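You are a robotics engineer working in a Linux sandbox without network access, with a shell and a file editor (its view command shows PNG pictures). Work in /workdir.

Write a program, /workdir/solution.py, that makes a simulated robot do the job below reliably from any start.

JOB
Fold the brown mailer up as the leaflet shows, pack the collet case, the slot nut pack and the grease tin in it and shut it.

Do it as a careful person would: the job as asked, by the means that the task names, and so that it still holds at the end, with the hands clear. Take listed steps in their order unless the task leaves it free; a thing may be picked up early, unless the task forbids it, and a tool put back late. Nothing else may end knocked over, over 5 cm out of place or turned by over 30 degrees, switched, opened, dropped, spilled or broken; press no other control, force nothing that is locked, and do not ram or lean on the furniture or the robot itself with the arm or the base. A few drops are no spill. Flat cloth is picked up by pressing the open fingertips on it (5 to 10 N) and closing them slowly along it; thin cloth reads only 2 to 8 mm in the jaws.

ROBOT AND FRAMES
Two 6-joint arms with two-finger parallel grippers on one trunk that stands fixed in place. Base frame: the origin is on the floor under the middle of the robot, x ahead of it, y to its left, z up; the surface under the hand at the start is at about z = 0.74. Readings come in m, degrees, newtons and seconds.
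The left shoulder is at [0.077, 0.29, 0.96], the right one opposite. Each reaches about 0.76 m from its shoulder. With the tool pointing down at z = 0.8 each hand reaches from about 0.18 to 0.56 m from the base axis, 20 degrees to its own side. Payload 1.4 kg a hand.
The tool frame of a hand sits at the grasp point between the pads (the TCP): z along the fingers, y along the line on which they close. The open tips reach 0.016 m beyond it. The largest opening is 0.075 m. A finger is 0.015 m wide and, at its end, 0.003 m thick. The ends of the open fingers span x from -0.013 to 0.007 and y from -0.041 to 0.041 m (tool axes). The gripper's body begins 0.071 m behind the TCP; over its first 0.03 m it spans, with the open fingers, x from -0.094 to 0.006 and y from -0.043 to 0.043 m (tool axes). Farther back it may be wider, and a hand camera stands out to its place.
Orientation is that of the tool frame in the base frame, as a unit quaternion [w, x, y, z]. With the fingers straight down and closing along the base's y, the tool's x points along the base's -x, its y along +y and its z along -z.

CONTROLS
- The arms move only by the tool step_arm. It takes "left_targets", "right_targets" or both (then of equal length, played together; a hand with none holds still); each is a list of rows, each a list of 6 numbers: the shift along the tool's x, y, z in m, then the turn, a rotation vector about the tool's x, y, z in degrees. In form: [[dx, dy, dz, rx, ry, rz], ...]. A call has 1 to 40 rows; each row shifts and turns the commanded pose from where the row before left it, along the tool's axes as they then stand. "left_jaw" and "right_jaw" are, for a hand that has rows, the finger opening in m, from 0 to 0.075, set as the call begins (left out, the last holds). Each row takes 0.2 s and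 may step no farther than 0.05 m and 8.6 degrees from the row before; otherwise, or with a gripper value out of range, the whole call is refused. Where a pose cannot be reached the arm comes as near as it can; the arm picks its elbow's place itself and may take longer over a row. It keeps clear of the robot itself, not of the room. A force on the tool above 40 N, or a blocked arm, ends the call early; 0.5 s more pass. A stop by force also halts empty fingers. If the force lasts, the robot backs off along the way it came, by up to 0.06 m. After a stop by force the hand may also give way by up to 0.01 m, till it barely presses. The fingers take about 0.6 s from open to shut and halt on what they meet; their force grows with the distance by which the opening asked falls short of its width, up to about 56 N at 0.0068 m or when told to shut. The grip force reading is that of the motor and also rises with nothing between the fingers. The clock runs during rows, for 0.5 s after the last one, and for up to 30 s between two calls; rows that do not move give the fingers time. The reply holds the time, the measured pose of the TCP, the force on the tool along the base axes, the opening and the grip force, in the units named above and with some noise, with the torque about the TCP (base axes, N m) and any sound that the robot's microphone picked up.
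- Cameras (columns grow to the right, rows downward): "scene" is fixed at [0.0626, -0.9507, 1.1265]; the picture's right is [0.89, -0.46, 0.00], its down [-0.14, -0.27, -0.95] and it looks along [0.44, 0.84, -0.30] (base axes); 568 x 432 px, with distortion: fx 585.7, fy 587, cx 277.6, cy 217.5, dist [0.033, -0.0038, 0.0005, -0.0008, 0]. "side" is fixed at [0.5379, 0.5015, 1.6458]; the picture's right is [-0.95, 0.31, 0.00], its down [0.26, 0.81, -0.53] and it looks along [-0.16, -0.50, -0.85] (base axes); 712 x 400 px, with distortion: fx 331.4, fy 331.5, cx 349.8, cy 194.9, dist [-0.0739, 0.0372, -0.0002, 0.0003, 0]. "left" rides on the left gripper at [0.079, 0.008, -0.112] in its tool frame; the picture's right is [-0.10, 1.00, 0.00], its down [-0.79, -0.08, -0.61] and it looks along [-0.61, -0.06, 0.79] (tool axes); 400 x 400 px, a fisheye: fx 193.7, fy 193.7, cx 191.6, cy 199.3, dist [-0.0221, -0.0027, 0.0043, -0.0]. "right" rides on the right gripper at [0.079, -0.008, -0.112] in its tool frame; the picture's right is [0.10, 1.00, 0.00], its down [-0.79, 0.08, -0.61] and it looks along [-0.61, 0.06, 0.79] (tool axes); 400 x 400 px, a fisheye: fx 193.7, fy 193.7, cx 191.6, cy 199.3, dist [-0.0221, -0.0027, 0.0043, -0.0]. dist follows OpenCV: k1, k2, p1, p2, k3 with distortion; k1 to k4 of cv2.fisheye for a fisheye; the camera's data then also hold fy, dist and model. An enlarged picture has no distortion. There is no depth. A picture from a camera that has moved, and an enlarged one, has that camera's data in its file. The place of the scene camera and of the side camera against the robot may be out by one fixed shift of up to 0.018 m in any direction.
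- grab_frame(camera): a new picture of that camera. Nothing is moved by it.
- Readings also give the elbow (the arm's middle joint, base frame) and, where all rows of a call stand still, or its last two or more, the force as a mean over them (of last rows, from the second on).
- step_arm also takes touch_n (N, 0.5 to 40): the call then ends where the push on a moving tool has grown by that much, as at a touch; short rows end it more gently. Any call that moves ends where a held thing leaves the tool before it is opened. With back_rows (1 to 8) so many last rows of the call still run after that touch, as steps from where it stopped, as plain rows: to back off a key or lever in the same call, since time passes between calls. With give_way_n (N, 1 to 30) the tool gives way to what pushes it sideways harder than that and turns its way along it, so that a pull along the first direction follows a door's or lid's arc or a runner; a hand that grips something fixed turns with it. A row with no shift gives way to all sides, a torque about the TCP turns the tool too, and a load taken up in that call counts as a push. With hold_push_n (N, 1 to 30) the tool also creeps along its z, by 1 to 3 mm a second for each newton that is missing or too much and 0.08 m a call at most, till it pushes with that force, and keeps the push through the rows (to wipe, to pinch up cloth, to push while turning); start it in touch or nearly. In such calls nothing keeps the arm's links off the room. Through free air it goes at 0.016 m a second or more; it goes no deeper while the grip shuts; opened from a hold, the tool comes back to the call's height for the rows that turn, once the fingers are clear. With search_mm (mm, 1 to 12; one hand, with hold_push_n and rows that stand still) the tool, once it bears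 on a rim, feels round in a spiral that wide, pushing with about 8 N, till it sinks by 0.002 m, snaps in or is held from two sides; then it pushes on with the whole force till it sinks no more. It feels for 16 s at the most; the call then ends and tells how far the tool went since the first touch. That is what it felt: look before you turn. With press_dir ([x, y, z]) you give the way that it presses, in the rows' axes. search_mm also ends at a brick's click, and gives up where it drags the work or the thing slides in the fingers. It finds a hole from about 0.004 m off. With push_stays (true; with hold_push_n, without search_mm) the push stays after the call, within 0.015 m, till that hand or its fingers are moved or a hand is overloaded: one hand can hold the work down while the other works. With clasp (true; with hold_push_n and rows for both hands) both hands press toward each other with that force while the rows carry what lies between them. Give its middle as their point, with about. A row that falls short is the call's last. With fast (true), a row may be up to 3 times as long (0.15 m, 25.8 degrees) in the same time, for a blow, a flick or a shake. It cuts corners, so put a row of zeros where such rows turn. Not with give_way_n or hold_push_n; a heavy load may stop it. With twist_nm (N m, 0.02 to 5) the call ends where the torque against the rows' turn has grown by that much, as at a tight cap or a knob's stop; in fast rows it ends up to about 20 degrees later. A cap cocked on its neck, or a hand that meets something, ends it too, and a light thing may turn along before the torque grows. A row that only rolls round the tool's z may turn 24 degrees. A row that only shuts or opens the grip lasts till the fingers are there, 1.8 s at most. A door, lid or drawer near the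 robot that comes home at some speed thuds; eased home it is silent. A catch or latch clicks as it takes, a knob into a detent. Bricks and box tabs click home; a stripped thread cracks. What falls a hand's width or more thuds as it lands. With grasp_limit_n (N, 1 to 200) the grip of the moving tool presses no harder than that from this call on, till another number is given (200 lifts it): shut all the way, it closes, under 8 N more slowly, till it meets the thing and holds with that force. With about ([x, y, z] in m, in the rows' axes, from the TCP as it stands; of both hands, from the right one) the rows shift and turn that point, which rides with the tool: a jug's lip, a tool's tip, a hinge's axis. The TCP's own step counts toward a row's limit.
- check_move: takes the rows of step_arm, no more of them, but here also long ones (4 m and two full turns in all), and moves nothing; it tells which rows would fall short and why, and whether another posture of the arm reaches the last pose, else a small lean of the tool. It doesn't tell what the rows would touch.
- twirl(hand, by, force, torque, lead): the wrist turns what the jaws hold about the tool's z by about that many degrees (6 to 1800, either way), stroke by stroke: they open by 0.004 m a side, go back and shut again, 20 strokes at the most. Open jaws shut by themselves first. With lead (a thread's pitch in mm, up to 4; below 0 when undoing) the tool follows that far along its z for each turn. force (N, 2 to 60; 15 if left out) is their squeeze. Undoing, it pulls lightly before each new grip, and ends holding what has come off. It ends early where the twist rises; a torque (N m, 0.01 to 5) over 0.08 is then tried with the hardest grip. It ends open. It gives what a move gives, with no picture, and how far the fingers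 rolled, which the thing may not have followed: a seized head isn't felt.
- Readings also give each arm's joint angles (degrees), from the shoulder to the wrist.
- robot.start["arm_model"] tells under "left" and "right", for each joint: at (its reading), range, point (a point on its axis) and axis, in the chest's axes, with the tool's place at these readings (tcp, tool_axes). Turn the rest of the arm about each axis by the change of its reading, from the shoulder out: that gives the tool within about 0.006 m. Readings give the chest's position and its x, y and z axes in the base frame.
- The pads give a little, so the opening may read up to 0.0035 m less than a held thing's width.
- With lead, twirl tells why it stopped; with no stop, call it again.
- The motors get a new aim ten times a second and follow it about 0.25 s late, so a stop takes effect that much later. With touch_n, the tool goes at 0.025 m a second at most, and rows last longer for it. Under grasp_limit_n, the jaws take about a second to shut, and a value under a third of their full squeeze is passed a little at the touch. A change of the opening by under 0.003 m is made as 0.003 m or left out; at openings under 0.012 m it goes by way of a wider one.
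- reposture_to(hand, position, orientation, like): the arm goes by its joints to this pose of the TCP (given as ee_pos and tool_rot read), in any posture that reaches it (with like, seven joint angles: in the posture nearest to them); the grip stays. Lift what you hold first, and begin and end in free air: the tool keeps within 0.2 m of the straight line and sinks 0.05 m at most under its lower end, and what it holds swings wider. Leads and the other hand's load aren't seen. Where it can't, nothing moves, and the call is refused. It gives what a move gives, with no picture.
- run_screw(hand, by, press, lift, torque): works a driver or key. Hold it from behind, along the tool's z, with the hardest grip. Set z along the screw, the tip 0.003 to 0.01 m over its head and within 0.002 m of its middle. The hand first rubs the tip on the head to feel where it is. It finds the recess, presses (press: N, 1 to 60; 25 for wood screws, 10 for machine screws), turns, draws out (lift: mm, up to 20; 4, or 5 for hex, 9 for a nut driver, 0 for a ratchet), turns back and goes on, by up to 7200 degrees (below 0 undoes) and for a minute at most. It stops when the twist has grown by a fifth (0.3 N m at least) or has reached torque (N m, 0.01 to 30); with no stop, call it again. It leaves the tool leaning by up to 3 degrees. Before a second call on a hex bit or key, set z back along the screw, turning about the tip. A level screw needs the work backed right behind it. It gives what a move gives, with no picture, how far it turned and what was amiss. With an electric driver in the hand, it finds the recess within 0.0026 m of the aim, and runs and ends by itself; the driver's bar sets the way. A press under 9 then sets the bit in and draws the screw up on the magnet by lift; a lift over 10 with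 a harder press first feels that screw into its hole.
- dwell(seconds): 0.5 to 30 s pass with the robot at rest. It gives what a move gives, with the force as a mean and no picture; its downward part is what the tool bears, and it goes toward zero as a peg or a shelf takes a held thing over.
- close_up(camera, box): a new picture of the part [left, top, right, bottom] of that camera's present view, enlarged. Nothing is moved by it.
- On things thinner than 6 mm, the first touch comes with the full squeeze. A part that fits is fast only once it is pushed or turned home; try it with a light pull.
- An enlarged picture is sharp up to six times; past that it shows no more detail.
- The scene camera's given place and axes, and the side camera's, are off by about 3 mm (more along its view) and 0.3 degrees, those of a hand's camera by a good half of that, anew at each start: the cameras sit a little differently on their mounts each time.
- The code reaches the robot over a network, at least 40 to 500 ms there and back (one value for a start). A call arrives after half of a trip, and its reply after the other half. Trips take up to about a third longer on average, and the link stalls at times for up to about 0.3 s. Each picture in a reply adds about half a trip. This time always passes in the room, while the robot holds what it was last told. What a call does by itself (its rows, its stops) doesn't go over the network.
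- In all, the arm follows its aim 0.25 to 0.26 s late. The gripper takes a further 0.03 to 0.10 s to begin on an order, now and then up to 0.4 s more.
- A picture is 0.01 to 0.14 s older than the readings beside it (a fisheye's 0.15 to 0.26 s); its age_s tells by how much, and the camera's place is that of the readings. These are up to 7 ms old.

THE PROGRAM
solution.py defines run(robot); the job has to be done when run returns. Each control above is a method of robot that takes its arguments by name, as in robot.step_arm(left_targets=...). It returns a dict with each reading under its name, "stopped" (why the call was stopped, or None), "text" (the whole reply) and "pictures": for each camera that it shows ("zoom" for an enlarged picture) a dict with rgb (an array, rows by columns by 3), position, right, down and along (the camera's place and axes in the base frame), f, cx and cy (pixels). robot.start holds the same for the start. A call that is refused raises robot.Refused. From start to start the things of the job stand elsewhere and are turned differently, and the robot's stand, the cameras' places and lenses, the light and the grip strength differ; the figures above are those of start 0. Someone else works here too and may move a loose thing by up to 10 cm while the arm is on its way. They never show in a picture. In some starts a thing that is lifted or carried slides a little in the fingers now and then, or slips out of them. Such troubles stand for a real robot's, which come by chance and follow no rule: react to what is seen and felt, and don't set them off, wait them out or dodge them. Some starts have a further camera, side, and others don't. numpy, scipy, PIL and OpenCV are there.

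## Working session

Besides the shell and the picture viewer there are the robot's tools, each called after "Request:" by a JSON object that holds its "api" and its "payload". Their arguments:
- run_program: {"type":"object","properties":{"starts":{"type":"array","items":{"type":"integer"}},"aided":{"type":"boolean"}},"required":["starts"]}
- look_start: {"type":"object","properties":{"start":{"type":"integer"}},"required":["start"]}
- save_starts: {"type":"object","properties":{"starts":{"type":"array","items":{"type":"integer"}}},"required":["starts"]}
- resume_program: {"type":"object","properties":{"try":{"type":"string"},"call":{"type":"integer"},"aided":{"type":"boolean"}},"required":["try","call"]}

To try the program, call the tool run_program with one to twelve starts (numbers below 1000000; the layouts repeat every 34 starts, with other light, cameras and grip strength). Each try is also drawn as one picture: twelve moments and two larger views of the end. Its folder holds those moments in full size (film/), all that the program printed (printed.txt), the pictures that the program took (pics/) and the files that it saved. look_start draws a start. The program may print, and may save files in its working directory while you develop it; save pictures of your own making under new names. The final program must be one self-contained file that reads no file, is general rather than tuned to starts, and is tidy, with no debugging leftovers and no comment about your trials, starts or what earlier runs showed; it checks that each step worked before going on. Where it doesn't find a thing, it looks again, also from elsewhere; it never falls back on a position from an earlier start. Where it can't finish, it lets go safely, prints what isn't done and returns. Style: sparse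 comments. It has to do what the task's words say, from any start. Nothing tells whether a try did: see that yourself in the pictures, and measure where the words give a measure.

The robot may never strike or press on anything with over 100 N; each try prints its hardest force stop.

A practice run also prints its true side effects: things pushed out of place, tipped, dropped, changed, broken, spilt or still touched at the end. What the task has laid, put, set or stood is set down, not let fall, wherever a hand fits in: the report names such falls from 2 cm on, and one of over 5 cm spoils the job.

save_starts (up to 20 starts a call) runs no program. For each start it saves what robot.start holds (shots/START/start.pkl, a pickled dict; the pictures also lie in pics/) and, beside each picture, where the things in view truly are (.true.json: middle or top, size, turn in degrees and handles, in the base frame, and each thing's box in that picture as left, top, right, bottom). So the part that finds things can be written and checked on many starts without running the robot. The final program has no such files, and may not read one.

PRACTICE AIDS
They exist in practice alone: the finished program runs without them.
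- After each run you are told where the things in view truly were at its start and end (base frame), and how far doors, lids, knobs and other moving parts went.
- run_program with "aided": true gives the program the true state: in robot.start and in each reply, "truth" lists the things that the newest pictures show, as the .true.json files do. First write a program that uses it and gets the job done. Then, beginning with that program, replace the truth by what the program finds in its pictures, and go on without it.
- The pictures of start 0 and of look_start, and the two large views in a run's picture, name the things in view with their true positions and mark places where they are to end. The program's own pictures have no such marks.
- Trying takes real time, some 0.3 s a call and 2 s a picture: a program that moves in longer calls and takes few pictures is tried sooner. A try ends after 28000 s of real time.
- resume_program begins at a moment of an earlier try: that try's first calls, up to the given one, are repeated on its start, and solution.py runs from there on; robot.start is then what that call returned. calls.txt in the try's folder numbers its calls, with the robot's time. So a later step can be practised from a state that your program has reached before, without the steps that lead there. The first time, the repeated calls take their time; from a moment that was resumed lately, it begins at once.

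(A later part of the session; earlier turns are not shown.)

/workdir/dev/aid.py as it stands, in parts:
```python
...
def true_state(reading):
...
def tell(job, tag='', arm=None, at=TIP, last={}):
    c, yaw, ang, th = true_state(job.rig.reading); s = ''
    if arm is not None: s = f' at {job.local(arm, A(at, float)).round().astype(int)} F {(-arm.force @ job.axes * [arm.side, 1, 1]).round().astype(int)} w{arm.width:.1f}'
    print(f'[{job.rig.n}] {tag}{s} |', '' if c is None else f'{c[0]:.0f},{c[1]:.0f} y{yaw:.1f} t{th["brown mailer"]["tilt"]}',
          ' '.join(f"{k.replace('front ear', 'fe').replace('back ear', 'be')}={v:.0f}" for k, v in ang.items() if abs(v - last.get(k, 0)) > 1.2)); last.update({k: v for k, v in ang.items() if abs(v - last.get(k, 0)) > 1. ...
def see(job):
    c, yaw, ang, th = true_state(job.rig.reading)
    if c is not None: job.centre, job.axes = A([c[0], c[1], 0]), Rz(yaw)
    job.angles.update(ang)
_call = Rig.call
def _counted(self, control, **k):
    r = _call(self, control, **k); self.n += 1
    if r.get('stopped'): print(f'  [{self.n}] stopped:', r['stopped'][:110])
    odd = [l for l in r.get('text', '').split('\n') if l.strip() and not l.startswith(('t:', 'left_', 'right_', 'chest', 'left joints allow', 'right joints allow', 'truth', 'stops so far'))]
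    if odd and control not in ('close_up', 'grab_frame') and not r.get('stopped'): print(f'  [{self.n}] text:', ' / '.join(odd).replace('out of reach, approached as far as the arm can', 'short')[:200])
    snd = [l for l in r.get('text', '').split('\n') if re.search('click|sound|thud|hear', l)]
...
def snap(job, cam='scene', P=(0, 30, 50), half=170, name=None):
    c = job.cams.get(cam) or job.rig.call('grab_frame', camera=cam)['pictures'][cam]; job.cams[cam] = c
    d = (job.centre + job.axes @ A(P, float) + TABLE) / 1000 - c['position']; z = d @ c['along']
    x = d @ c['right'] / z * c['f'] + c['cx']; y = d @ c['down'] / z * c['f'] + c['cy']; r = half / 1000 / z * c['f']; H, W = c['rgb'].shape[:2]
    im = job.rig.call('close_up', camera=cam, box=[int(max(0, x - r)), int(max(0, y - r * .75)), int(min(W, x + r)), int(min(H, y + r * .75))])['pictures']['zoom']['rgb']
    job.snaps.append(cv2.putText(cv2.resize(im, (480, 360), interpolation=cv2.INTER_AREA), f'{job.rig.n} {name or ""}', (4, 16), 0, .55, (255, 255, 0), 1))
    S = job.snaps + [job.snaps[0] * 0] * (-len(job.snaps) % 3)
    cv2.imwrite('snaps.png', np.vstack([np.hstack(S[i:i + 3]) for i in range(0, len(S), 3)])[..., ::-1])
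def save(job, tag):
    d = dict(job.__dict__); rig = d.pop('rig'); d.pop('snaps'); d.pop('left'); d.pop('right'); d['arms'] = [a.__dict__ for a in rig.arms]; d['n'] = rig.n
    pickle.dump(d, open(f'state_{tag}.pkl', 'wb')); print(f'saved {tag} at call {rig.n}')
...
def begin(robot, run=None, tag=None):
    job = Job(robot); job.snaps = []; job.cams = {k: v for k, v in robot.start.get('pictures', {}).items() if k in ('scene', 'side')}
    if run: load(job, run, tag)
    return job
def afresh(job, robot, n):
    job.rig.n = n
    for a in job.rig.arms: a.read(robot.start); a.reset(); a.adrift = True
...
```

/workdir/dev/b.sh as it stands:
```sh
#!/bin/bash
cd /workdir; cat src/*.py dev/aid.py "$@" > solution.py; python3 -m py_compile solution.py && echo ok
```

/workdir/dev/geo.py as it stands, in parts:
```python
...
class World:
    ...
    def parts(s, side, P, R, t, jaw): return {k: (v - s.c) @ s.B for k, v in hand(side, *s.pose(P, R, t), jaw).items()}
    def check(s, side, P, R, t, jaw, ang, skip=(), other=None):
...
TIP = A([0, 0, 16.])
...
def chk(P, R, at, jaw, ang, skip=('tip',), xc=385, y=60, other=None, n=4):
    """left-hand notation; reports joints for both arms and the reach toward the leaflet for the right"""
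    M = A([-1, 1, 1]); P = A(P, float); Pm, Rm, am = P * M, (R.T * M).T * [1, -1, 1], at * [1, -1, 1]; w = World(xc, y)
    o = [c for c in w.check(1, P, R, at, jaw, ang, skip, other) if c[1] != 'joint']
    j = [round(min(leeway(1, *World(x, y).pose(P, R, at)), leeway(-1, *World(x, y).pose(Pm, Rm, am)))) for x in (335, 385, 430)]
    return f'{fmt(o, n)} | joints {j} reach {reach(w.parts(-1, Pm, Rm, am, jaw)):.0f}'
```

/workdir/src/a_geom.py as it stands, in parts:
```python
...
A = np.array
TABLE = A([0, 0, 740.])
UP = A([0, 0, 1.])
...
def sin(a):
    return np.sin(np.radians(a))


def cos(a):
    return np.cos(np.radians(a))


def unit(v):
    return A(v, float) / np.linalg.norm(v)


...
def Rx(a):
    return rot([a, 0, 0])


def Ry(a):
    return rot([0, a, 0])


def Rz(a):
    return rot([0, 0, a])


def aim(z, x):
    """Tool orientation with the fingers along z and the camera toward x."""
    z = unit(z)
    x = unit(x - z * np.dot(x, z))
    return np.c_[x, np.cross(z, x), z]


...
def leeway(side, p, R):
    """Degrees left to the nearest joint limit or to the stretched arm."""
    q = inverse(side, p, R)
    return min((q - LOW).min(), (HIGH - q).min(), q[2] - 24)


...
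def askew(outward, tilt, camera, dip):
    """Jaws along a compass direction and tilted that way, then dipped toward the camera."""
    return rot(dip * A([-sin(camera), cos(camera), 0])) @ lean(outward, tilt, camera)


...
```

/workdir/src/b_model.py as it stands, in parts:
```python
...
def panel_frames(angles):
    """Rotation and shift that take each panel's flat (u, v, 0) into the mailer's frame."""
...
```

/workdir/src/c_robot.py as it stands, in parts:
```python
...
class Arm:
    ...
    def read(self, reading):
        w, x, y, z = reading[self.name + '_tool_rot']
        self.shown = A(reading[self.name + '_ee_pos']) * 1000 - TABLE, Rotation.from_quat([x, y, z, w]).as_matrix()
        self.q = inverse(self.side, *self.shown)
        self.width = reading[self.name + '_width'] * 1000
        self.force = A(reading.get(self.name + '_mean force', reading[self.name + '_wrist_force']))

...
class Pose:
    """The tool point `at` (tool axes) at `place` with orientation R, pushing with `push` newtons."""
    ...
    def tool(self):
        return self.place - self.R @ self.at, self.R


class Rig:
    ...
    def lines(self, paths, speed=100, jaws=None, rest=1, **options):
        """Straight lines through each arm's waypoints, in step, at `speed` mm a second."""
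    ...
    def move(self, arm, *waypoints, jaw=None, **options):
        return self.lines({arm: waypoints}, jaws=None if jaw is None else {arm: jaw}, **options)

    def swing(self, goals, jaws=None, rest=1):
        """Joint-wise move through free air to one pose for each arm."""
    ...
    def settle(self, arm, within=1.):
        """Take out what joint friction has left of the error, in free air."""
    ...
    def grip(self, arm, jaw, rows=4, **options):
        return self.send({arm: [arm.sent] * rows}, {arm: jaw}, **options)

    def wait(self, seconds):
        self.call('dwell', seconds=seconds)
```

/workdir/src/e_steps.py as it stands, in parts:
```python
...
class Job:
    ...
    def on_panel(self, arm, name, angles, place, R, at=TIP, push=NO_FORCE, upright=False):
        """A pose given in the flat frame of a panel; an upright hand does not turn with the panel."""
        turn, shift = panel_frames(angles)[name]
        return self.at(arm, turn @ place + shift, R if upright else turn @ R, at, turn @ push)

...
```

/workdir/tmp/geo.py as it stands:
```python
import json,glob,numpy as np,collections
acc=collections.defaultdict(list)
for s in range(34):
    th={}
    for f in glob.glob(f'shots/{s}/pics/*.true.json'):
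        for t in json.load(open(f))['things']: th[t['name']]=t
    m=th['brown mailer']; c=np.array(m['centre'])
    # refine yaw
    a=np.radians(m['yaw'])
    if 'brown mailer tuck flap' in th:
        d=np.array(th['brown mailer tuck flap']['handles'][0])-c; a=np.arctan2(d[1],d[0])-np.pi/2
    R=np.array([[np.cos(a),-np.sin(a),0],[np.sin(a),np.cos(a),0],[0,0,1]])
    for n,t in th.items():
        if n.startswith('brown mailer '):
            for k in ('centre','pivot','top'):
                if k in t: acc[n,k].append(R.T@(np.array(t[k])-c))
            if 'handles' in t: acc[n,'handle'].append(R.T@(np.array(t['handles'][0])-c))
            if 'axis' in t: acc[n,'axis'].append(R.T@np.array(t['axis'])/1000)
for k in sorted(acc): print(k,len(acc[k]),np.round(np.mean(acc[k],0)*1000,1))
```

Request:
{"api": "resume_program", "payload": {"try": "043_start9", "call": 125, "aided": true}}

```text
start 9: the program ran to its end; ended at 494 s after 77 calls; force stops 0; side effects: none; picture: runs/061_start9/film.png
truly, at the start (base frame, m): brown mailer middle [0.358, 0.008, 0.741], turned -91.0 degrees; collet case middle [0.331, -0.247, 0.75], turned 106.0 degrees; brown mailer inside top [0.362, 0.008, 0.743], turned -91.0 degrees; slot nut pack middle [0.457, -0.354, 0.751], turned -76.0 degrees; grease tin middle [0.347, 0.286, 0.749], turned -118.0 degrees; brown mailer right inner wall middle [0.354, -0.171, 0.741], turned to 0.0 degrees (shut 90.0, open 0.0); brown mailer right wall top middle [0.354, -0.142, 0.741], turned to 0.0 degrees (shut 90.0, open 0.0); brown mailer left front ear middle [0.281, 0.123, 0.741], turned to -0.0 degrees (shut 90.0, open 0.0); brown mailer left outer wall middle [0.361, 0.128, 0.741], turned to -0.0 degrees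 (shut 90.0, open 0.0); brown mailer left wall top middle [0.361, 0.158, 0.741], turned to 0.0 degrees (shut 90.0, open 0.0); brown mailer right outer wall middle [0.355, -0.112, 0.741], turned to -0.0 degrees (shut 90.0, open 0.0); brown mailer left inner wall middle [0.362, 0.187, 0.741], turned to 0.0 degrees (shut 90.0, open 0.0); brown mailer front wall middle [0.278, 0.01, 0.741], turned to 0.0 degrees (shut 90.0, open 0.0); brown mailer right front ear middle [0.276, -0.104, 0.741], turned to -0.0 degrees (shut 90.0, open 0.0); brown mailer right back ear middle [0.434, -0.107, 0.741], turned to 0.0 degrees (shut 90.0, open 0.0); brown mailer left back ear middle [0.44, 0.12, 0.741], turned to 0.0 degrees (shut 90.0, open 0.0)
truly, at the end (base frame, m): brown mailer middle [0.396, 0.029, 0.741], turned -87.0 degrees; collet case middle [0.331, -0.247, 0.75], turned 106.0 degrees; brown mailer inside top [0.4, 0.029, 0.743], turned -87.0 degrees; slot nut pack middle [0.457, -0.354, 0.751], turned -76.0 degrees; grease tin middle [0.346, 0.285, 0.749], turned -119.0 degrees; brown mailer right wall top middle [0.4, -0.061, 0.795], turned to 79.6 degrees (shut 90.0, open 0.0); brown mailer left wall top middle [0.391, 0.119, 0.795], turned to 83.6 degrees (shut 90.0, open 0.0); brown mailer left front ear middle [0.36, 0.117, 0.767], turned to 89.5 degrees (shut 90.0, open 0.0); brown mailer right front ear middle [0.37, -0.063, 0.767], turned to 89.5 degrees (shut 90.0, open 0.0); brown mailer right inner wall middle [0.4, -0.058, 0.77], turned to 99.5 degrees (shut 90.0, open 0.0); brown mailer left inner wall middle [0.391, 0.115, 0.769], turned to 95.6 degrees (shut 90.0, open 0.0); brown mailer right lid wing middle [0.456, -0.069, 0.848], turned to 1.0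 degrees (shut 90.0, open 0.0); brown mailer left outer wall middle [0.39, 0.122, 0.768], turned to 89.5 degrees (shut 90.0, open 0.0); brown mailer right outer wall middle [0.401, -0.065, 0.768], turned to 89.5 degrees (shut 90.0, open 0.0); brown mailer left lid wing middle [0.445, 0.133, 0.848], turned to 2.2 degrees (shut 90.0, open 0.0); brown mailer right back ear middle [0.431, -0.06, 0.767], turned to 89.5 degrees (shut 90.0, open 0.0)
truly, parts that move: brown mailer right inner wall turns from 90 (shut) to 0 (open) degrees: 0 at the start, 0 to 107.5 on the way, 99.5 at the end; brown mailer right wall top turns from 90 (shut) to 0 (open) degrees: 0 at the start, 0 to 80.9 on the way, 79.6 at the end; brown mailer left front ear turns from 90 (shut) to 0 (open) degrees: -0 at the start, -0 to 90 on the way, 89.5 at the end; brown mailer left outer wall turns from 90 (shut) to 0 (open) degrees: -0 at the start, -0 to 90.5 on the way, 89.5 at the end; brown mailer left wall top turns from 90 (shut) to 0 (open) degrees: 0 at the start, 0 to 98.2 on the way, 83.6 at the end; brown mailer right outer wall turns from 90 (shut) to 0 (open) degrees: -0 at the start, -0 to 91 on the way, 89.5 at the end; brown mailer left inner wall turns from 90 (shut) to 0 (open) degrees: 0 at the start, 0 to 108.9 on the way, 95.6 at the end; brown mailer front wall turns from 90 (shut) to 0 (open) degrees: 0 at the start, 0 to 88.9 on the way, 88.9 at the end
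2 -3] w34.1 | 398,27 y-85.1 t0 back=87 wingL=2 innerR=71
[153] shut at [-88  -2  21] F [-1  0  1] w8.5 | 398,36 y-86.3 t0 wingL=4 topR=73 innerR=107
[154] eased 4.7 at [-89  -2  21] F [-1  0  0] w9.4 | 398,35 y-86.3 t0 
  [155] stopped: stopped in row 7 (right hand): the held thing left the tool; the commanded pose is now the measured one
[156] slid 3.1 at [-93 -12   3] F [-1  0 -7] w9.4 | 394,31 y-86.3 t0 wingL=2 topR=76 innerR=104
[157] open at [-96 -10   6] F [-1  2 -3] w17.3 | 394,31 y-86.3 t0 
[158] up at [-98  -4  71] F [-1  1  1] w17.3 | 394,29 y-86.3 t0 
[163] press (60, 0) at [-96  -3  59] F [ 0  0 -1] w0.0 | 394,29 y-86.3 t0 
[164] press (58, 5) at [-97  -4  58] F [ 0  1 -8] w0.0 | 394,29 y-86.3 t0 
[165] press (58, 12) at [-97  -5  56] F [  0   1 -14] w0.0 | 394,29 y-86.3 t0 topR=79 innerR=100
  [166] text: heard: click, click
[166] press (57, 20) at [-99  -8  52] F [  0   1 -21] w0.0 | 394,29 y-86.3 t0 front=88 topR=80 innerR=99
[171] out at [-95  -5  14] F [  2   3 -10] w8.6 | 395,28 y-86.6 t0 
saved r at call 171
[176] prised 49 r54 at [-186    1   40] F [ 5  0 -1] w52.3 | 395,28 y-86.7 t0 topL=28 innerL=18
[177] let go at [-208    3   43] F [-1  0  0] w52.0 | 395,28 y-86.7 t0 topL=9 innerL=4
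[183] under at [-191   -5    2] F [ 1 -1  1] w32.2 | 395,28 y-86.8 t0 
[185] (45, 10, 6, 48, 22, 0, 1) at [-155   -2   72] F [ 2 -1  1] w0.0 | 396,28 y-86.8 t0 beL=83 outerL=42 topL=16 innerL=8
[186] (70, 16, 8, 33, 32, 12, 1) at [-116   -2   91] F [ 0 -1  0] w11.9 | 396,28 y-86.9 t0 feL=87 beL=87 outerL=68 topL=19 innerL=10
[187] (90, 20, 10, 20, 36, 26, 1.5) at [-79  -1  91] F [1 1 0] w25.9 | 396,28 y-86.9 t0 feL=90 beL=90 outerL=90 topL=21
[188] (90, 38, 17, 12, 38, 44, 3, 28) at [-65  -1  81] F [ 1  0 -2] w43.8 | 396,28 y-86.9 t0 topL=40 innerL=17
[189] (90, 66, 17, 8, 38, 44, 3.5, 26, 1.2) at [-57  -2  65] F [ 1  0 -2] w43.9 | 396,28 y-86.9 t0 topL=65
[190] (90, 88, 58, 0, 36, 44, 3, 42, 1) at [-65   0  22] F [-1  1 -2] w43.9 | 396,28 y-86.9 t0 outerL=88 topL=98 innerL=49
[191] near at [-80   2  19] F [ 2  2 -3] w34.1 | 396,28 y-86.9 t0 
[192] shut at [-91   2  22] F [-1 -2  2] w8.5 | 395,29 y-86.6 t0 outerL=90 topL=71 innerL=109
[193] eased 3.3 at [-91   2  22] F [-1 -1  0] w9.5 | 395,29 y-86.6 t0 topL=77 innerL=103
  [194] text: heard: click, click
[194] slid 2.7 at [-92  -6   7] F [-2 -2 -5] w9.5 | 395,29 y-86.6 t0 topL=84 innerL=97
[200] out at [-92 -24  96] F [0 0 0] w40.6 | 396,29 y-86.6 t0 front=89 back=89 lid=1 innerL=96
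saved e at call 202
```

```bash
cd /workdir
cat > tmp/c3.py <<'E'
exec(open('/workdir/dev/geo.py').read())
box={'front':89,'back':89,'front earL':90,'back earL':90,'front earR':90,'back earR':90,'outerL':90,'topL':85,'innerL':95,'outerR':90,'topR':85,'innerR':95}
SK=(('tip','base'),('f','base'),('fp','table'),('fm','table'))
for dip in (16,20,24,28,32):
  for v in (-22,-15,-8):
    R=askew(180,0,-90,dip)
    print(dip,v,chk((-50,v,8),R,TIP,52,box,SK,n=4))
E
python3 tmp/c3.py
```

```text
16 -22 fp-outerL -1, fp-topL -1, arm-tuck -1, fp-front earL -1 | joints [46, 57, 52] reach -392
16 -15 fp-outerL -1, fp-topL -1, fm-lid -1, fp-lid -1 | joints [48, 56, 51] reach -386
16 -8 fp-outerL -1, fp-topL -1, fp-front earL -1, fp-innerL -1 | joints [49, 56, 51] reach -380
20 -22 fp-topL -1, fp-outerL -1, fp-front earL -1, fp-innerL -1 | joints [43, 53, 58] reach -403
20 -15 fp-topL -1, fp-outerL -1, fp-lid -1, fp-wingL -1 | joints [44, 54, 57] reach -397
20 -8 fp-lid -1, fp-wingL -1, fm-lid -1, fp-topL -1 | joints [45, 56, 56] reach -391
24 -22 fp-outerL -1, fp-front earL -1, fp-topL -1, fp-innerL -1 | joints [39, 49, 59] reach -414
24 -15 fp-outerL -1, fp-front earL -1, fp-topL -1, fp-innerL -1 | joints [40, 50, 60] reach -408
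24 -8 fp-outerL -1, fm-lid -1, fp-lid -1, fp-wingL -1 | joints [42, 52, 62] reach -403
28 -22 fp-outerL -1, fp-topL -1, fp-front earL -1, fp-innerL -1 | joints [36, 45, 54] reach -423
28 -15 fp-outerL -1, fp-topL -1, fp-front earL -1, fp-innerL -1 | joints [37, 46, 56] reach -418
28 -8 fp-outerL -1, fp-topL -1, fp-front earL -1, fp-innerL -1 | joints [38, 48, 58] reach -413
32 -22 fp-topL -1, fp-outerL -1, fm-front -1, fp-front -1 | joints [33, 41, 50] reach -432
32 -15 fp-topL -1, fp-innerL -1, fp-outerL -1, fp-front earL -1 | joints [34, 43, 52] reach -427
32 -8 fp-topL -1, fp-innerL -1, fp-outerL -1, fp-front earL -1 | joints [35, 44, 53] reach -421
```

View /workdir/runs/061_start9/snaps.png

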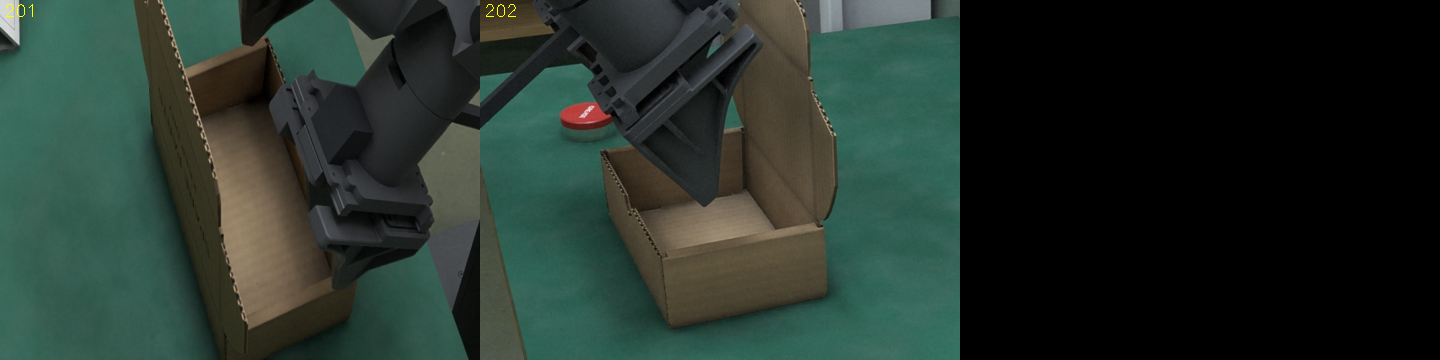

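```bash
cd /workdir && cat > tmp/c3.py <<'E'
exec(open('/workdir/dev/geo.py').read())
box={'front':89,'back':89,'front earL':90,'back earL':90,'front earR':90,'back earR':90,'outerL':90,'topL':85,'innerL':95,'outerR':90,'topR':85,'innerR':95}
SK=(('tip','base'),('f','base'),('fp','table'),('fm','table'))
for dip,v in ((24,-18),(26,-16),(28,-14),(28,-17),(30,-13)):
  for tilt in (8,12):
    R=Ry(tilt)@askew(180,0,-90,dip)
    o=World(385,60).check(1,(-47,v,16),R,TIP,49,box,SK); d={}
    for x,k in o: d.setdefault(k.split('-')[-1],round(x))
    o=World(385,60).check(1,(-47,v,60),R,TIP,49,box,SK); e={}
    for x,k in o: e.setdefault(k.split('-')[-1],round(x))
    print(dip,v,tilt,{k:d[k] for k in ('lid','tuck','front','innerL')},{k:e[k] for k in ('lid','tuck','front')})
E
python3 tmp/c3.py
```

```text
24 -18 8 {'lid': 8, 'tuck': 15, 'front': 7, 'innerL': 4} {'lid': 9, 'tuck': 9, 'front': 26}
24 -18 12 {'lid': 8, 'tuck': 16, 'front': 6, 'innerL': 8} {'lid': 9, 'tuck': 9, 'front': 25}
26 -16 8 {'lid': 9, 'tuck': 20, 'front': 7, 'innerL': 4} {'lid': 10, 'tuck': 10, 'front': 27}
26 -16 12 {'lid': 9, 'tuck': 21, 'front': 5, 'innerL': 8} {'lid': 10, 'tuck': 10, 'front': 26}
28 -14 8 {'lid': 11, 'tuck': 25, 'front': 7, 'innerL': 4} {'lid': 12, 'tuck': 12, 'front': 28}
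28 -14 12 {'lid': 11, 'tuck': 26, 'front': 5, 'innerL': 7} {'lid': 11, 'tuck': 12, 'front': 27}
28 -17 8 {'lid': 14, 'tuck': 28, 'front': 4, 'innerL': 4} {'lid': 15, 'tuck': 15, 'front': 26}
28 -17 12 {'lid': 14, 'tuck': 29, 'front': 2, 'innerL': 7} {'lid': 14, 'tuck': 15, 'front': 25}
30 -13 8 {'lid': 13, 'tuck': 31, 'front': 6, 'innerL': 4} {'lid': 14, 'tuck': 14, 'front': 28}
30 -13 12 {'lid': 13, 'tuck': 32, 'front': 4, 'innerL': 7} {'lid': 14, 'tuck': 14, 'front': 27}
```

```bash
cd /workdir && cat > src/f_pack.py <<'E'


# ---------------------------------------------------------------- packing
class Thing:
    def __init__(self, name, size, berth, tilt):
        self.name, self.size, self.berth, self.tilt = name, A(size, float), berth, tilt
        self.place, self.yaw = None, 0.
        self.round = size[0] == size[1]


DIP = 26
BITE = 11


class Packer(Job):
    def __init__(self, robot):
        super().__init__(robot)
        self.things = [Thing('grease tin', (44, 44, 19), (-49, -12), 10), Thing('collet case', (64, 42, 20), (49, -3), -10),
                       Thing('slot nut pack', (56, 38, 22), (0, -5), 0)]

    def grasp(self, arm, thing, heading, height=0):
        """Jaws across a thing, the camera toward `heading`; the tool point is the middle of its underside."""
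        R = askew(heading - 90, 0, heading, DIP)
        at = TIP + R.T @ Rz(heading) @ A([-15 - thing.berth[1], 0, BITE - thing.size[2]]) * 1
        at = TIP + R.T @ Rz(heading) @ A([-15 - thing.berth[1], 0, BITE - thing.size[2]])
        return Pose(thing.place + UP * height, R, at)

    def fetch(self, arm, thing):
        headings = (165, 180, 195) if thing.round else (thing.yaw, thing.yaw + 180)
        heading = max(headings, key=lambda h: leeway(arm.side, *self.grasp(arm, thing, h).tool()))
        self.rig.swing({arm: self.grasp(arm, thing, heading, 70)}, {arm: 75})
        self.rig.move(arm, self.grasp(arm, thing, heading, 25), rest=0)
        self.rig.settle(arm)
        self.rig.move(arm, self.grasp(arm, thing, heading), speed=40)
        self.rig.grip(arm, thing.size[1] - 4.5, 5)
        print('held', thing.name, heading, arm.width, self.rig.reading[arm.name + '_gripper_force'])
        self.rig.move(arm, self.grasp(arm, thing, heading, 85))

    def stow(self, arm, thing):
        at = self.grasp(arm, thing, 0).at

        def pose(height, u=thing.berth[0], back=0, push=0):
            R = self.axes @ Ry(thing.tilt) @ askew(180, 0, -90, DIP)
            return Pose(self.centre + self.axes @ (u, thing.berth[1] - back, height), R, at, -push * UP)

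        floor = 3 + thing.size[1] / 2 * abs(sin(thing.tilt))
        self.rig.swing({arm: pose(85, -210 * arm.side, 12)})
        self.rig.move(arm, pose(80, back=12), pose(62, back=3), pose(40))
        self.rig.settle(arm)
        self.rig.move(arm, pose(floor + 10), speed=50, rest=0)
        self.rig.move(arm, pose(floor), pose(floor, push=3), speed=25)
        tell(self, 'down', arm, at * [1, arm.side, 1]); print(self.rig.reading[arm.name + '_gripper_force'], arm.width, where(self))
        self.rig.move(arm, pose(floor), jaw=thing.size[1] + 6, rest=3)
        self.rig.move(arm, pose(40), pose(70, back=8), speed=60, rest=0)
        self.rig.move(arm, pose(90, -210 * arm.side, 20))
        tell(self, 'out', arm); print(where(self))
E
sed -i '/ \* 1$/d' src/f_pack.py
python3 - <<'E'
s=open('/workdir/dev/aid.py').read()
s=s.replace("job = Job(robot);","job = globals().get('Closer', Packer)(robot);")
s=s.replace("""    job.angles.update(ang)
""","""    job.angles.update(ang)
    for t in job.things:
        if t.name in th: t.place, t.yaw = (A(th[t.name]['centre']) * 1000 - TABLE) * [1, 1, 0], th[t.name]['yaw']
def where(job):
    c, yaw, ang, th = true_state(job.rig.reading); c, B = (job.centre, job.axes) if c is None else (c * [1, 1, 0], Rz(yaw))
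    return {t.name[:4]: ((((A(th[t.name]['centre']) * 1000 - TABLE) - c) @ B).round().astype(int).tolist(), th[t.name]['tilt']) for t in job.things if t.name in th}
""")
open('/workdir/dev/aid.py','w').write(s)
E
cat > dev/x2.py <<'E'
def run(robot):
    job = begin(robot, '061_start9', 'e'); rig = job.rig; L, R = rig.arms
    see(job)
    for t, p in zip(job.things, ((346, 285, -119), (331, -247, 106), (457, -354, -76))): t.place, t.yaw = A([*p[:2], 0.]), p[2]
    rig.lines({a: [job.at(a, (-200, -30, 110), askew(180, 0, -90, 26))] for a in rig.arms})
    for t in job.things:
        arm = L if t.round else R
        job.fetch(arm, t); job.stow(arm, t); see(job)
    snap(job, 'side', (0, 0, 40), 150); snap(job, 'scene', (0, 0, 60), 170)
    save(job, 'k')
E
dev/b.sh dev/x2.py
```

```text
ok
```

Request:
{"api": "resume_program", "payload": {"try": "061_start9", "call": 202, "aided": true}}

```text
start 9: the program crashed; ended at 595 s after 53 calls; force stops 0; side effects: none; picture: runs/062_start9/film.png
truly, at the start (base frame, m): brown mailer middle [0.358, 0.008, 0.741], turned -91.0 degrees; collet case middle [0.331, -0.247, 0.75], turned 106.0 degrees; brown mailer inside top [0.362, 0.008, 0.743], turned -91.0 degrees; slot nut pack middle [0.457, -0.354, 0.751], turned -76.0 degrees; grease tin middle [0.347, 0.286, 0.749], turned -118.0 degrees; brown mailer right inner wall middle [0.354, -0.171, 0.741], turned to 0.0 degrees (shut 90.0, open 0.0); brown mailer right wall top middle [0.354, -0.142, 0.741], turned to 0.0 degrees (shut 90.0, open 0.0); brown mailer left front ear middle [0.281, 0.123, 0.741], turned to -0.0 degrees (shut 90.0, open 0.0); brown mailer left outer wall middle [0.361, 0.128, 0.741], turned to -0.0 degrees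 (shut 90.0, open 0.0); brown mailer left wall top middle [0.361, 0.158, 0.741], turned to 0.0 degrees (shut 90.0, open 0.0); brown mailer right outer wall middle [0.355, -0.112, 0.741], turned to -0.0 degrees (shut 90.0, open 0.0); brown mailer left inner wall middle [0.362, 0.187, 0.741], turned to 0.0 degrees (shut 90.0, open 0.0); brown mailer front wall middle [0.278, 0.01, 0.741], turned to 0.0 degrees (shut 90.0, open 0.0); brown mailer right front ear middle [0.276, -0.104, 0.741], turned to -0.0 degrees (shut 90.0, open 0.0); brown mailer right back ear middle [0.434, -0.107, 0.741], turned to 0.0 degrees (shut 90.0, open 0.0); brown mailer left back ear middle [0.44, 0.12, 0.741], turned to 0.0 degrees (shut 90.0, open 0.0)
truly, at the end (base frame, m): brown mailer middle [0.396, 0.029, 0.741], turned -87.0 degrees; collet case middle [0.392, -0.023, 0.753], turned -176.0 degrees; brown mailer inside top [0.4, 0.029, 0.743], turned -87.0 degrees; slot nut pack middle [0.39, 0.027, 0.754], turned 4.0 degrees; grease tin middle [0.381, 0.078, 0.752], turned -130.0 degrees; brown mailer left wall top middle [0.391, 0.119, 0.795], turned to 83.6 degrees (shut 90.0, open 0.0); brown mailer right wall top middle [0.4, -0.061, 0.795], turned to 79.6 degrees (shut 90.0, open 0.0); brown mailer left lid wing middle [0.444, 0.133, 0.848], turned to 2.2 degrees (shut 90.0, open 0.0); brown mailer right lid wing middle [0.455, -0.069, 0.848], turned to 1.0 degrees (shut 90.0, open 0.0); brown mailer left front ear middle [0.36, 0.117, 0.767], turned to 89.5 degrees (shut 90.0, open 0.0); brown mailer left outer wall middle [0.39, 0.122, 0.768], turned to 89.5 degrees (shut 90.0, open 0.0); brown mailer right front ear middle [0.37, -0.063, 0.767], turned to 89.5 degrees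 (shut 90.0, open 0.0); brown mailer right outer wall middle [0.401, -0.065, 0.768], turned to 89.5 degrees (shut 90.0, open 0.0); brown mailer left inner wall middle [0.391, 0.115, 0.769], turned to 95.6 degrees (shut 90.0, open 0.0); brown mailer right inner wall middle [0.4, -0.058, 0.77], turned to 99.5 degrees (shut 90.0, open 0.0); brown mailer left back ear middle [0.421, 0.12, 0.767], turned to 89.5 degrees (shut 90.0, open 0.0)
truly, parts that move: brown mailer right inner wall turns from 90 (shut) to 0 (open) degrees: 0 at the start, 0 to 107.5 on the way, 99.5 at the end; brown mailer right wall top turns from 90 (shut) to 0 (open) degrees: 0 at the start, 0 to 80.9 on the way, 79.6 at the end; brown mailer left front ear turns from 90 (shut) to 0 (open) degrees: -0 at the start, -0 to 90 on the way, 89.5 at the end; brown mailer left outer wall turns from 90 (shut) to 0 (open) degrees: -0 at the start, -0 to 90.5 on the way, 89.5 at the end; brown mailer left wall top turns from 90 (shut) to 0 (open) degrees: 0 at the start, 0 to 98.2 on the way, 83.6 at the end; brown mailer right outer wall turns from 90 (shut) to 0 (open) degrees: -0 at the start, -0 to 91 on the way, 89.5 at the end; brown mailer left inner wall turns from 90 (shut) to 0 (open) degrees: 0 at the start, 0 to 108.9 on the way, 95.6 at the end; brown mailer front wall turns from 90 (shut) to 0 (open) degrees: 0 at the start, 0 to 89.2 on the way, 89.2 at the end
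held grease tin 195 44.0 34.6
[218] down at [-51 -13   5] F [ 0  1 -5] w44.0 | 396,29 y-86.5 t0 front=89 back=89 feL=90 beL=90 wingL=2 outerL=90 topL=84 innerL=96 feR=90 innerR=100
34.8 44.0 {'grea': ([-50, -12, 16], 10), 'coll': ([272, -82, 10], 0), 'slot': ([386, 38, 11], 0)}
[221] out at [-210  -32  100] F [ 0 -1  0] w50.0 | 396,29 y-86.6 t0 outerR=90 topR=80
{'grea': ([-50, -12, 12], 0), 'coll': ([272, -81, 10], 0), 'slot': ([386, 38, 11], 0)}
held collet case 106.0 41.5 28.9
[234] down at [-51  -5   6] F [ 0  1 -8] w41.5 | 396,29 y-86.9 t0 beR=90
30.0 41.5 {'grea': ([-50, -12, 12], 0), 'coll': ([51, -7, 16], 11), 'slot': ([386, 40, 11], 0)}
[237] out at [-208  -34   99] F [ 0 -1  0] w47.5 | 396,29 y-86.6 t0 
{'grea': ([-50, -12, 12], 0), 'coll': ([52, -7, 13], 0), 'slot': ([386, 38, 11], 0)}
held slot nut pack 104.0 37.400000000000006 29.4
[250] down at [ 0 -7  0] F [ 1  0 -6] w37.4 | 396,29 y-86.6 t0 
30.0 37.400000000000006 {'grea': ([-50, -12, 12], 0), 'coll': ([52, -7, 13], 0), 'slot': ([2, -6, 14], 0)}
[253] out at [-211  -33  101] F [ 0 -1  1] w43.4 | 396,29 y-86.6 t0 
{'grea': ([-50, -12, 12], 0), 'coll': ([52, -7, 13], 0), 'slot': ([2, -6, 14], 0)}
Traceback (most recent call last):
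  File "solution.py", line 846, in run
    save(job, 'k')
    ~~~~^^^^^^^^^^
  File "solution.py", line 819, in save
    pickle.dump(d, open(f'state_{tag}.pkl', 'wb')); print(f'saved {tag} at call {rig.n}')
    ~~~~~~~~~~~^^^^^^^^^^^^^^^^^^^^^^^^^^^^^^^^^^^
_pickle.PicklingError: Can't pickle <class '<run_path>.Thing'>: import of module '<run_path>' failed
```

```bash
cd /workdir && python3 - <<'E'
s=open('/workdir/dev/aid.py').read()
s=s.replace("d.pop('snaps');","d.pop('snaps'); d.pop('things'); d.pop('zooms', 0);")
open('/workdir/dev/aid.py','w').write(s)
E
cat > tmp/c3.py <<'E'
exec(open('/workdir/dev/geo.py').read())
box={'front':89,'back':89,'front earL':90,'back earL':90,'front earR':90,'back earR':90,'outerL':90,'topL':85,'innerL':95,'outerR':90,'topR':85,'innerR':95}
M=A([-1,1,1]); w=World(385,60)
def mir(P,R,at): return A(P,float)*M,(R.T*M).T*[1,-1,1],at*[1,-1,1]
for wing,skew,jaw in ((0,-45,24),(0,-30,24),(30,-35,3),(60,-45,3),(90,-45,3),(103,-45,3),(103,-52,3),(103,-40,3),(62,-45,24)):
    ang=dict(box,wingL=wing,wingR=wing); T,t=panel_frames(ang)['wingL']
    P=T@A([-106,178,0])+t; R=T@aim((cos(skew),sin(skew),0),A([0,-1,0]))
    print(wing,skew,chk(P,R,TIP,jaw,ang,(('tip','wingL'),('f','wingL')),other=w.parts(-1,*mir(P,R,TIP),jaw)))
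print()
for lid,wing in ((0,62),(0,98),(30,98),(60,98)):
  for tilt,dip in ((30,25),(40,15),(40,30)):
    ang=dict(box,lid=lid,wingL=wing,wingR=wing); T,t=panel_frames(ang)['wingL']
    P=T@A([-107,182,-4.5])+t; R=askew(180,tilt,-90,dip)
    print(lid,wing,tilt,dip,P.round(),chk(P,R,TIP,0,ang,(('tip','wingL'),),other=w.parts(-1,*mir(P,R,TIP),0)))
E
python3 tmp/c3.py
```

```text
0 -45 fp-lid 22, fm-lid 22, tip-lid 22, fp-tuck 24 | joints [37, 36, 31] reach -28
0 -30 tip-lid 23, fm-lid 26, fp-lid 26, fp-tuck 33 | joints [27, 27, 27] reach 1
30 -35 tip-lid 20, fm-lid 22, fp-lid 22, fm-tuck 28 | joints [32, 43, 46] reach -90
60 -45 fm-tuck 17, fm-lid 18, fp-lid 18, fp-tuck 19 | joints [30, 40, 50] reach -206
90 -45 fm-tuck 11, fp-tuck 16, fm-lid 18, fp-lid 18 | joints [36, 44, 53] reach -426
103 -45 fm-tuck 7, arm-other 10, fp-tuck 14, fm-lid 16 | joints [42, 50, 52] reach -442
103 -52 fm-tuck -1, arm-other 3, fp-tuck 9, fm-lid 11 | joints [48, 52, 50] reach -429
103 -40 arm-other 4, fm-tuck 13, body-other 17, tip-lid 18 | joints [39, 45, 48] reach -450
62 -45 fm-tuck 17, fm-lid 22, fp-lid 22, tip-lid 22 | joints [30, 40, 50] reach -222

0 62 30 25 [-98.  36. 130.] fm-wingL -1, fp-wingL 3, fm-lid 18, tip-lid 18 | joints [44, 56, 61] reach -146
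0 62 40 15 [-98.  36. 130.] fm-wingL 1, fp-wingL 5, tip-lid 18, fm-lid 19 | joints [49, 49, 49] reach -33
0 62 40 30 [-98.  36. 130.] fm-wingL -0, fp-wingL 4, tip-lid 20, fm-lid 21 | joints [39, 50, 50] reach -67
0 98 30 25 [-83.  31. 130.] fm-wingL 2, fp-wingL 7, fm-lid 10, fm-tuck 12 | joints [43, 55, 63] reach -178
0 98 40 15 [-83.  31. 130.] fm-wingL 4, fp-wingL 8, fm-lid 9, fp-lid 12 | joints [50, 50, 50] reach -106
0 98 40 30 [-83.  31. 130.] fm-wingL 5, fp-wingL 8, fm-lid 14, fp-lid 16 | joints [37, 49, 51] reach -135
30 98 30 25 [-83.  -4. 108.] fm-wingL 1, fm-lid 3, fp-wingL 6, fp-lid 8 | joints [33, 44, 55] reach -196
30 98 40 15 [-83.  -4. 108.] fm-wingL 3, fm-lid 5, fp-wingL 7, fp-lid 9 | joints [41, 50, 50] reach -126
30 98 40 30 [-83.  -4. 108.] fm-wingL 3, fm-lid 6, fp-wingL 7, fp-lid 10 | joints [27, 38, 50] reach -153
60 98 30 25 [-83. -22.  71.] fm-wingL 1, fm-lid 2, fp-wingL 5, fp-lid 7 | joints [25, 36, 47] reach -189
60 98 40 15 [-83. -22.  71.] fm-wingL 3, fm-lid 4, fp-wingL 7, tip-lid 9 | joints [33, 45, 50] reach -119
60 98 40 30 [-83. -22.  71.] fm-wingL 3, fm-lid 4, fp-wingL 7, tip-lid 9 | joints [19, 31, 42] reach -145
```

```bash
cd /workdir && cat > src/g_close.py <<'E'


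# ---------------------------------------------------------------- shutting
class Closer(Packer):
    def both(self, pose, *stages, **options):
        return self.rig.lines({arm: [pose(arm, *stage) for stage in stages] for arm in self.rig.arms}, **options)

    def crease_wings(self):
        """Each hand pinches a wing of the upright lid; turned in together, they leave the box where it is."""
        rig, back, lid = self.rig, self.angles['back'], self.angles.get('lid', 0)

        def pose(arm, wing, out=0):
            way = unit((1, -1, 0))
            return self.on_panel(arm, 'wingL', {'back': back, 'lid': lid, 'wingL': wing}, (-106, 178, 0) - way * out, aim(way, A([0, -1, 0])))

        rig.swing({arm: pose(arm, 0, 60) for arm in rig.arms}, {arm: 36 for arm in rig.arms})
        self.both(pose, (0, 0), speed=60)
        for arm in rig.arms:
            rig.settle(arm)
        self.both(pose, (0, 0), jaws={arm: 0 for arm in rig.arms}, rest=4)
        tell(self, 'pinched', self.left); tell(self, 'pinched', self.right)
        self.both(pose, (25,), (50,), (75,), (97,), speed=60)
        tell(self, 'over', self.left)
        rig.wait(4)
        self.both(pose, (78,), (60,), speed=60)
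        self.both(pose, (60,), jaws={arm: 30 for arm in rig.arms}, rest=3)
        self.both(pose, (58, 55))
        tell(self, 'out', self.left)

    def lower_lid(self):
        """Squeeze the wings in with the fingertips and draw the lid down by them."""
        rig, back = self.rig, self.angles['back']

        def pose(arm, lid, wing, gap=0, push=0, draw=0):
            pose = self.on_panel(arm, 'wingL', {'back': back, 'lid': lid, 'wingL': wing}, (-107, 182, -4.5 - gap),
                                 askew(180, 40, -90, 15), TIP, UP * push, True)
            pose.push += self.axes @ Rx(lid) @ A([0, -.5, -.87]) * draw
            return pose

        rig.swing({arm: pose(arm, 0, 55, 45) for arm in rig.arms}, {arm: 0 for arm in rig.arms})
        for stage in ((0, 55, 12), (0, 60, 0, .5), (0, 80, 0, 2.5), (0, 98, 0, 4), (10, 98, 0, 4, 1), (20, 98, 0, 4, 1.5), (30, 96, 0, 4, 1.5),
                      (45, 96, 0, 4, 1.5), (62, 96, 0, 4, 1.5)):
            self.both(pose, stage, speed=40)
            tell(self, f'{stage}', self.left)
        self.both(pose, (62, 96, 0, 0), (62, 90, 40), speed=40)
        tell(self, 'out', self.left)
E
cat > dev/x2.py <<'E'
def run(robot):
    job = begin(robot, '061_start9', 'e'); rig = job.rig; L, R = rig.arms
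    afresh(job, robot, 255); see(job); job.angles.update(back=89, lid=1)
    job.crease_wings(); snap(job, 'scene', (0, 0, 80), 170)
    job.lower_lid(); snap(job, 'side', (0, 0, 40), 150); snap(job, 'scene', (0, 0, 60), 170); see(job)
    save(job, 'w')
E
dev/b.sh dev/x2.py
```

```text
ok
```

Request:
{"api": "resume_program", "payload": {"try": "062_start9", "call": 255, "aided": true}}

```text
start 9: the program ran to its end; ended at 650 s after 32 calls; force stops 0; side effects: none; picture: runs/063_start9/film.png
truly, at the start (base frame, m): brown mailer middle [0.358, 0.008, 0.741], turned -91.0 degrees; collet case middle [0.331, -0.247, 0.75], turned 106.0 degrees; brown mailer inside top [0.362, 0.008, 0.743], turned -91.0 degrees; slot nut pack middle [0.457, -0.354, 0.751], turned -76.0 degrees; grease tin middle [0.347, 0.286, 0.749], turned -118.0 degrees; brown mailer right inner wall middle [0.354, -0.171, 0.741], turned to 0.0 degrees (shut 90.0, open 0.0); brown mailer right wall top middle [0.354, -0.142, 0.741], turned to 0.0 degrees (shut 90.0, open 0.0); brown mailer left front ear middle [0.281, 0.123, 0.741], turned to -0.0 degrees (shut 90.0, open 0.0); brown mailer left outer wall middle [0.361, 0.128, 0.741], turned to -0.0 degrees (shut 90.0, open 0.0); brown mailer left wall top middle [0.361, 0.158, 0.741], turned to 0.0 degrees (shut 90.0, open 0.0); brown mailer right outer wall middle [0.355, -0.112, 0.741], turned to -0.0 degrees (shut 90.0, open 0.0); brown mailer left inner wall middle [0.362, 0.187, 0.741], turned to 0.0 degrees (shut 90.0, open 0.0); brown mailer front wall middle [0.278, 0.01, 0.741], turned to 0.0 degrees (shut 90.0, open 0.0); brown mailer right front ear middle [0.276, -0.104, 0.741], turned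 to -0.0 degrees (shut 90.0, open 0.0); brown mailer right back ear middle [0.434, -0.107, 0.741], turned to 0.0 degrees (shut 90.0, open 0.0); brown mailer left back ear middle [0.44, 0.12, 0.741], turned to 0.0 degrees (shut 90.0, open 0.0)
truly, at the end (base frame, m): brown mailer middle [0.398, 0.028, 0.741], turned -87.0 degrees; brown mailer inside top [0.402, 0.029, 0.743], turned -87.0 degrees; slot nut pack middle [0.392, 0.026, 0.754], turned 4.0 degrees; grease tin middle [0.382, 0.077, 0.752], turned -130.0 degrees; brown mailer right wall top middle [0.403, -0.062, 0.795], turned to 79.6 degrees (shut 90.0, open 0.0); brown mailer left wall top middle [0.393, 0.119, 0.795], turned to 83.6 degrees (shut 90.0, open 0.0); brown mailer left front ear middle [0.363, 0.117, 0.767], turned to 89.5 degrees (shut 90.0, open 0.0); brown mailer right outer wall middle [0.403, -0.065, 0.768], turned to 89.6 degrees (shut 90.0, open 0.0); brown mailer left outer wall middle [0.393, 0.122, 0.768], turned to 89.5 degrees (shut 90.0, open 0.0); brown mailer right inner wall middle [0.403, -0.058, 0.77], turned to 99.5 degrees (shut 90.0, open 0.0); brown mailer left inner wall middle [0.394, 0.115, 0.769], turned to 95.6 degrees (shut 90.0, open 0.0); brown mailer left lid wing middle [0.431, 0.123, 0.848], turned to 55.6 degrees (shut 90.0, open 0.0); brown mailer right lid wing middle [0.441, -0.063, 0.848], turned to 54.6 degrees (shut 90.0, open 0.0); brown mailer front wall middle [0.344, 0.026, 0.768], turned to 89.4 degrees (shut 90.0, open 0.0); brown mailer lid middle [0.452, 0.031, 0.847], turned to 0.1 degrees (shut 90.0, open 0.0); brown mailer back wall middle [0.452, 0.031, 0.768], turned to 90.2 degrees (shut 90.0, open 0.0)
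truly, parts that move: brown mailer right inner wall turns from 90 (shut) to 0 (open) degrees: 0 at the start, 0 to 99.5 on the way, 99.5 at the end; brown mailer right wall top turns from 90 (shut) to 0 (open) degrees: 0 at the start, 0 to 79.6 on the way, 79.6 at the end; brown mailer left front ear turns from 90 (shut) to 0 (open) degrees: -0 at the start, -0 to 89.5 on the way, 89.5 at the end; brown mailer left outer wall turns from 90 (shut) to 0 (open) degrees: -0 at the start, -0 to 89.5 on the way, 89.5 at the end; brown mailer left wall top turns from 90 (shut) to 0 (open) degrees: 0 at the start, 0 to 83.6 on the way, 83.6 at the end; brown mailer right outer wall turns from 90 (shut) to 0 (open) degrees: -0 at the start, -0 to 89.6 on the way, 89.6 at the end; brown mailer left inner wall turns from 90 (shut) to 0 (open) degrees: 0 at the start, 0 to 95.6 on the way, 95.6 at the end; brown mailer front wall turns from 90 (shut) to 0 (open) degrees: 0 at the start, 0 to 89.4 on the way, 89.4 at the end
[266] pinched at [-105   57  127] F [ 0 -1 -1] w2.0 | 398,29 y-86.6 t0 back=89 beL=90 outerL=90 topL=84 innerL=96 outerR=90 topR=80 innerR=100
[266] pinched at [-105   56  128] F [-1  1  0] w2.0 | 398,29 y-86.6 t0 
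  [267] text: left hand short: row 23 (row 23: the arm would meet the other arm; short by 0.002 m and 4.0 degrees)
[267] over at [-79  33 127] F [1 0 0] w2.0 | 399,28 y-87.5 t0 wingL=94 wingR=94
[271] out at [-115    2  166] F [-1 -1  1] w30.0 | 398,29 y-86.9 t0 front=89 wingL=53 feR=90 wingR=53
[276] (0, 55, 12) at [-110   45  131] F [ 0 -1  0] w0.0 | 398,29 y-86.9 t0 
[277] (0, 60, 0, 0.5) at [-99  37 130] F [ 1 -1  0] w0.0 | 398,29 y-86.9 t0 wingL=58 wingR=58
[278] (0, 80, 0, 2.5) at [-89  31 130] F [ 1 -2  1] w0.0 | 398,29 y-86.6 t0 lid=2 wingL=81 wingR=81
[279] (0, 98, 0, 4) at [-82  33 132] F [ 3 -1  0] w0.0 | 398,28 y-86.9 t0 lid=0 wingL=94 wingR=92
[280] (10, 98, 0, 4, 1) at [-82  24 129] F [ 3 -1 -1] w0.0 | 398,28 y-86.9 t0 back=91 lid=6 wingL=96
[281] (20, 98, 0, 4, 1.5) at [-79   9 119] F [ 1 -1  0] w0.0 | 398,28 y-86.9 t0 lid=3 wingL=98 wingR=96
[282] (30, 96, 0, 4, 1.5) at [-79  -1 110] F [ 1 -1  0] w0.0 | 398,28 y-86.9 t0 lid=2 feL=90 wingL=92 wingR=92
[283] (45, 96, 0, 4, 1.5) at [-77 -11  96] F [ 1  0 -2] w0.0 | 398,28 y-86.9 t0 wingL=80 wingR=82
[284] (62, 96, 0, 4, 1.5) at [-76 -17  76] F [ 0 -1  0] w0.0 | 398,28 y-86.9 t0 lid=0 wingL=73 wingR=74
[285] out at [-126  -22   69] F [ 0 -1  0] w0.0 | 398,28 y-86.9 t0 wingL=56 wingR=55
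saved w at call 287
```

```bash
cd /workdir && cat > tmp/c3.py <<'E'
exec(open('/workdir/dev/geo.py').read())
box={'front':89,'back':89,'front earL':90,'back earL':90,'front earR':90,'back earR':90,'outerL':90,'topL':85,'innerL':95,'outerR':90,'topR':85,'innerR':95}
M=A([-1,1,1]); w=World(385,60)
def mir(P,R,at): return A(P,float)*M,(R.T*M).T*[1,-1,1],at*[1,-1,1]
for spot in ((-106,178),(-110,182)):
 for lid,wing,skew,jaw,yaw in ((0,90,-45,3,0),(0,90,-52,3,0),(20,90,-52,3,0),(35,90,-52,3,0),(42,90,-52,3,0),(42,90,-52,20,0),(42,90,-56,3,8)):
    ang=dict(box,wingL=wing,wingR=wing,lid=lid); T,t=panel_frames(ang)['wingL']
    P=T@A([*spot,0])+t; R=T@Ry(-yaw)@aim((cos(skew),sin(skew),0),A([0,-1,0]))
    print(spot,lid,wing,skew,chk(P,R,TIP,jaw,ang,(('tip','wingL'),('f','wingL')),other=w.parts(-1,*mir(P,R,TIP),jaw)))
E
python3 tmp/c3.py
```

```text
(-106, 178) 0 90 -45 fm-tuck 11, fp-tuck 16, fm-lid 18, fp-lid 18 | joints [36, 44, 53] reach -426
(-106, 178) 0 90 -52 fm-tuck 3, fp-tuck 10, fm-lid 14, fp-lid 14 | joints [42, 52, 61] reach -411
(-106, 178) 20 90 -52 fm-tuck 3, fp-tuck 10, fm-lid 14, fp-lid 14 | joints [19, 26, 34] reach -448
(-106, 178) 35 90 -52 fm-tuck 3, fp-tuck 10, fm-lid 14, fp-lid 14 | joints [6, 12, 20] reach -416
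(-106, 178) 42 90 -52 fm-tuck 3, fp-tuck 10, fm-lid 14, fp-lid 14 | joints [-5, -4, 1] reach -433
(-106, 178) 42 90 -52 fm-tuck 2, fm-lid 14, body-plate 16, fp-tuck 16 | joints [-5, -4, 1] reach -433
(-106, 178) 42 90 -56 fm-tuck -1, fp-tuck 5, fp-lid 11, fm-lid 12 | joints [2, 6, 10] reach -340
(-110, 182) 0 90 -45 fm-tuck 16, fp-tuck 21, fm-lid 22, fp-lid 22 | joints [35, 44, 53] reach -431
(-110, 182) 0 90 -52 fm-tuck 7, fp-tuck 13, fm-lid 18, fp-lid 18 | joints [42, 51, 61] reach -416
(-110, 182) 20 90 -52 fm-tuck 7, fp-tuck 13, fm-lid 18, fp-lid 18 | joints [19, 26, 33] reach -424
(-110, 182) 35 90 -52 fm-tuck 7, fp-tuck 13, fm-lid 18, fp-lid 18 | joints [5, 11, 19] reach -421
(-110, 182) 42 90 -52 fm-tuck 7, body-plate 10, fp-tuck 13, fm-lid 18 | joints [-4, -4, 0] reach -408
(-110, 182) 42 90 -52 fm-tuck 7, body-plate 10, fm-lid 18, fp-tuck 19 | joints [-4, -4, 0] reach -408
(-110, 182) 42 90 -56 fm-tuck 3, fp-tuck 8, body-plate 15, fp-lid 16 | joints [1, 6, 10] reach -345
```

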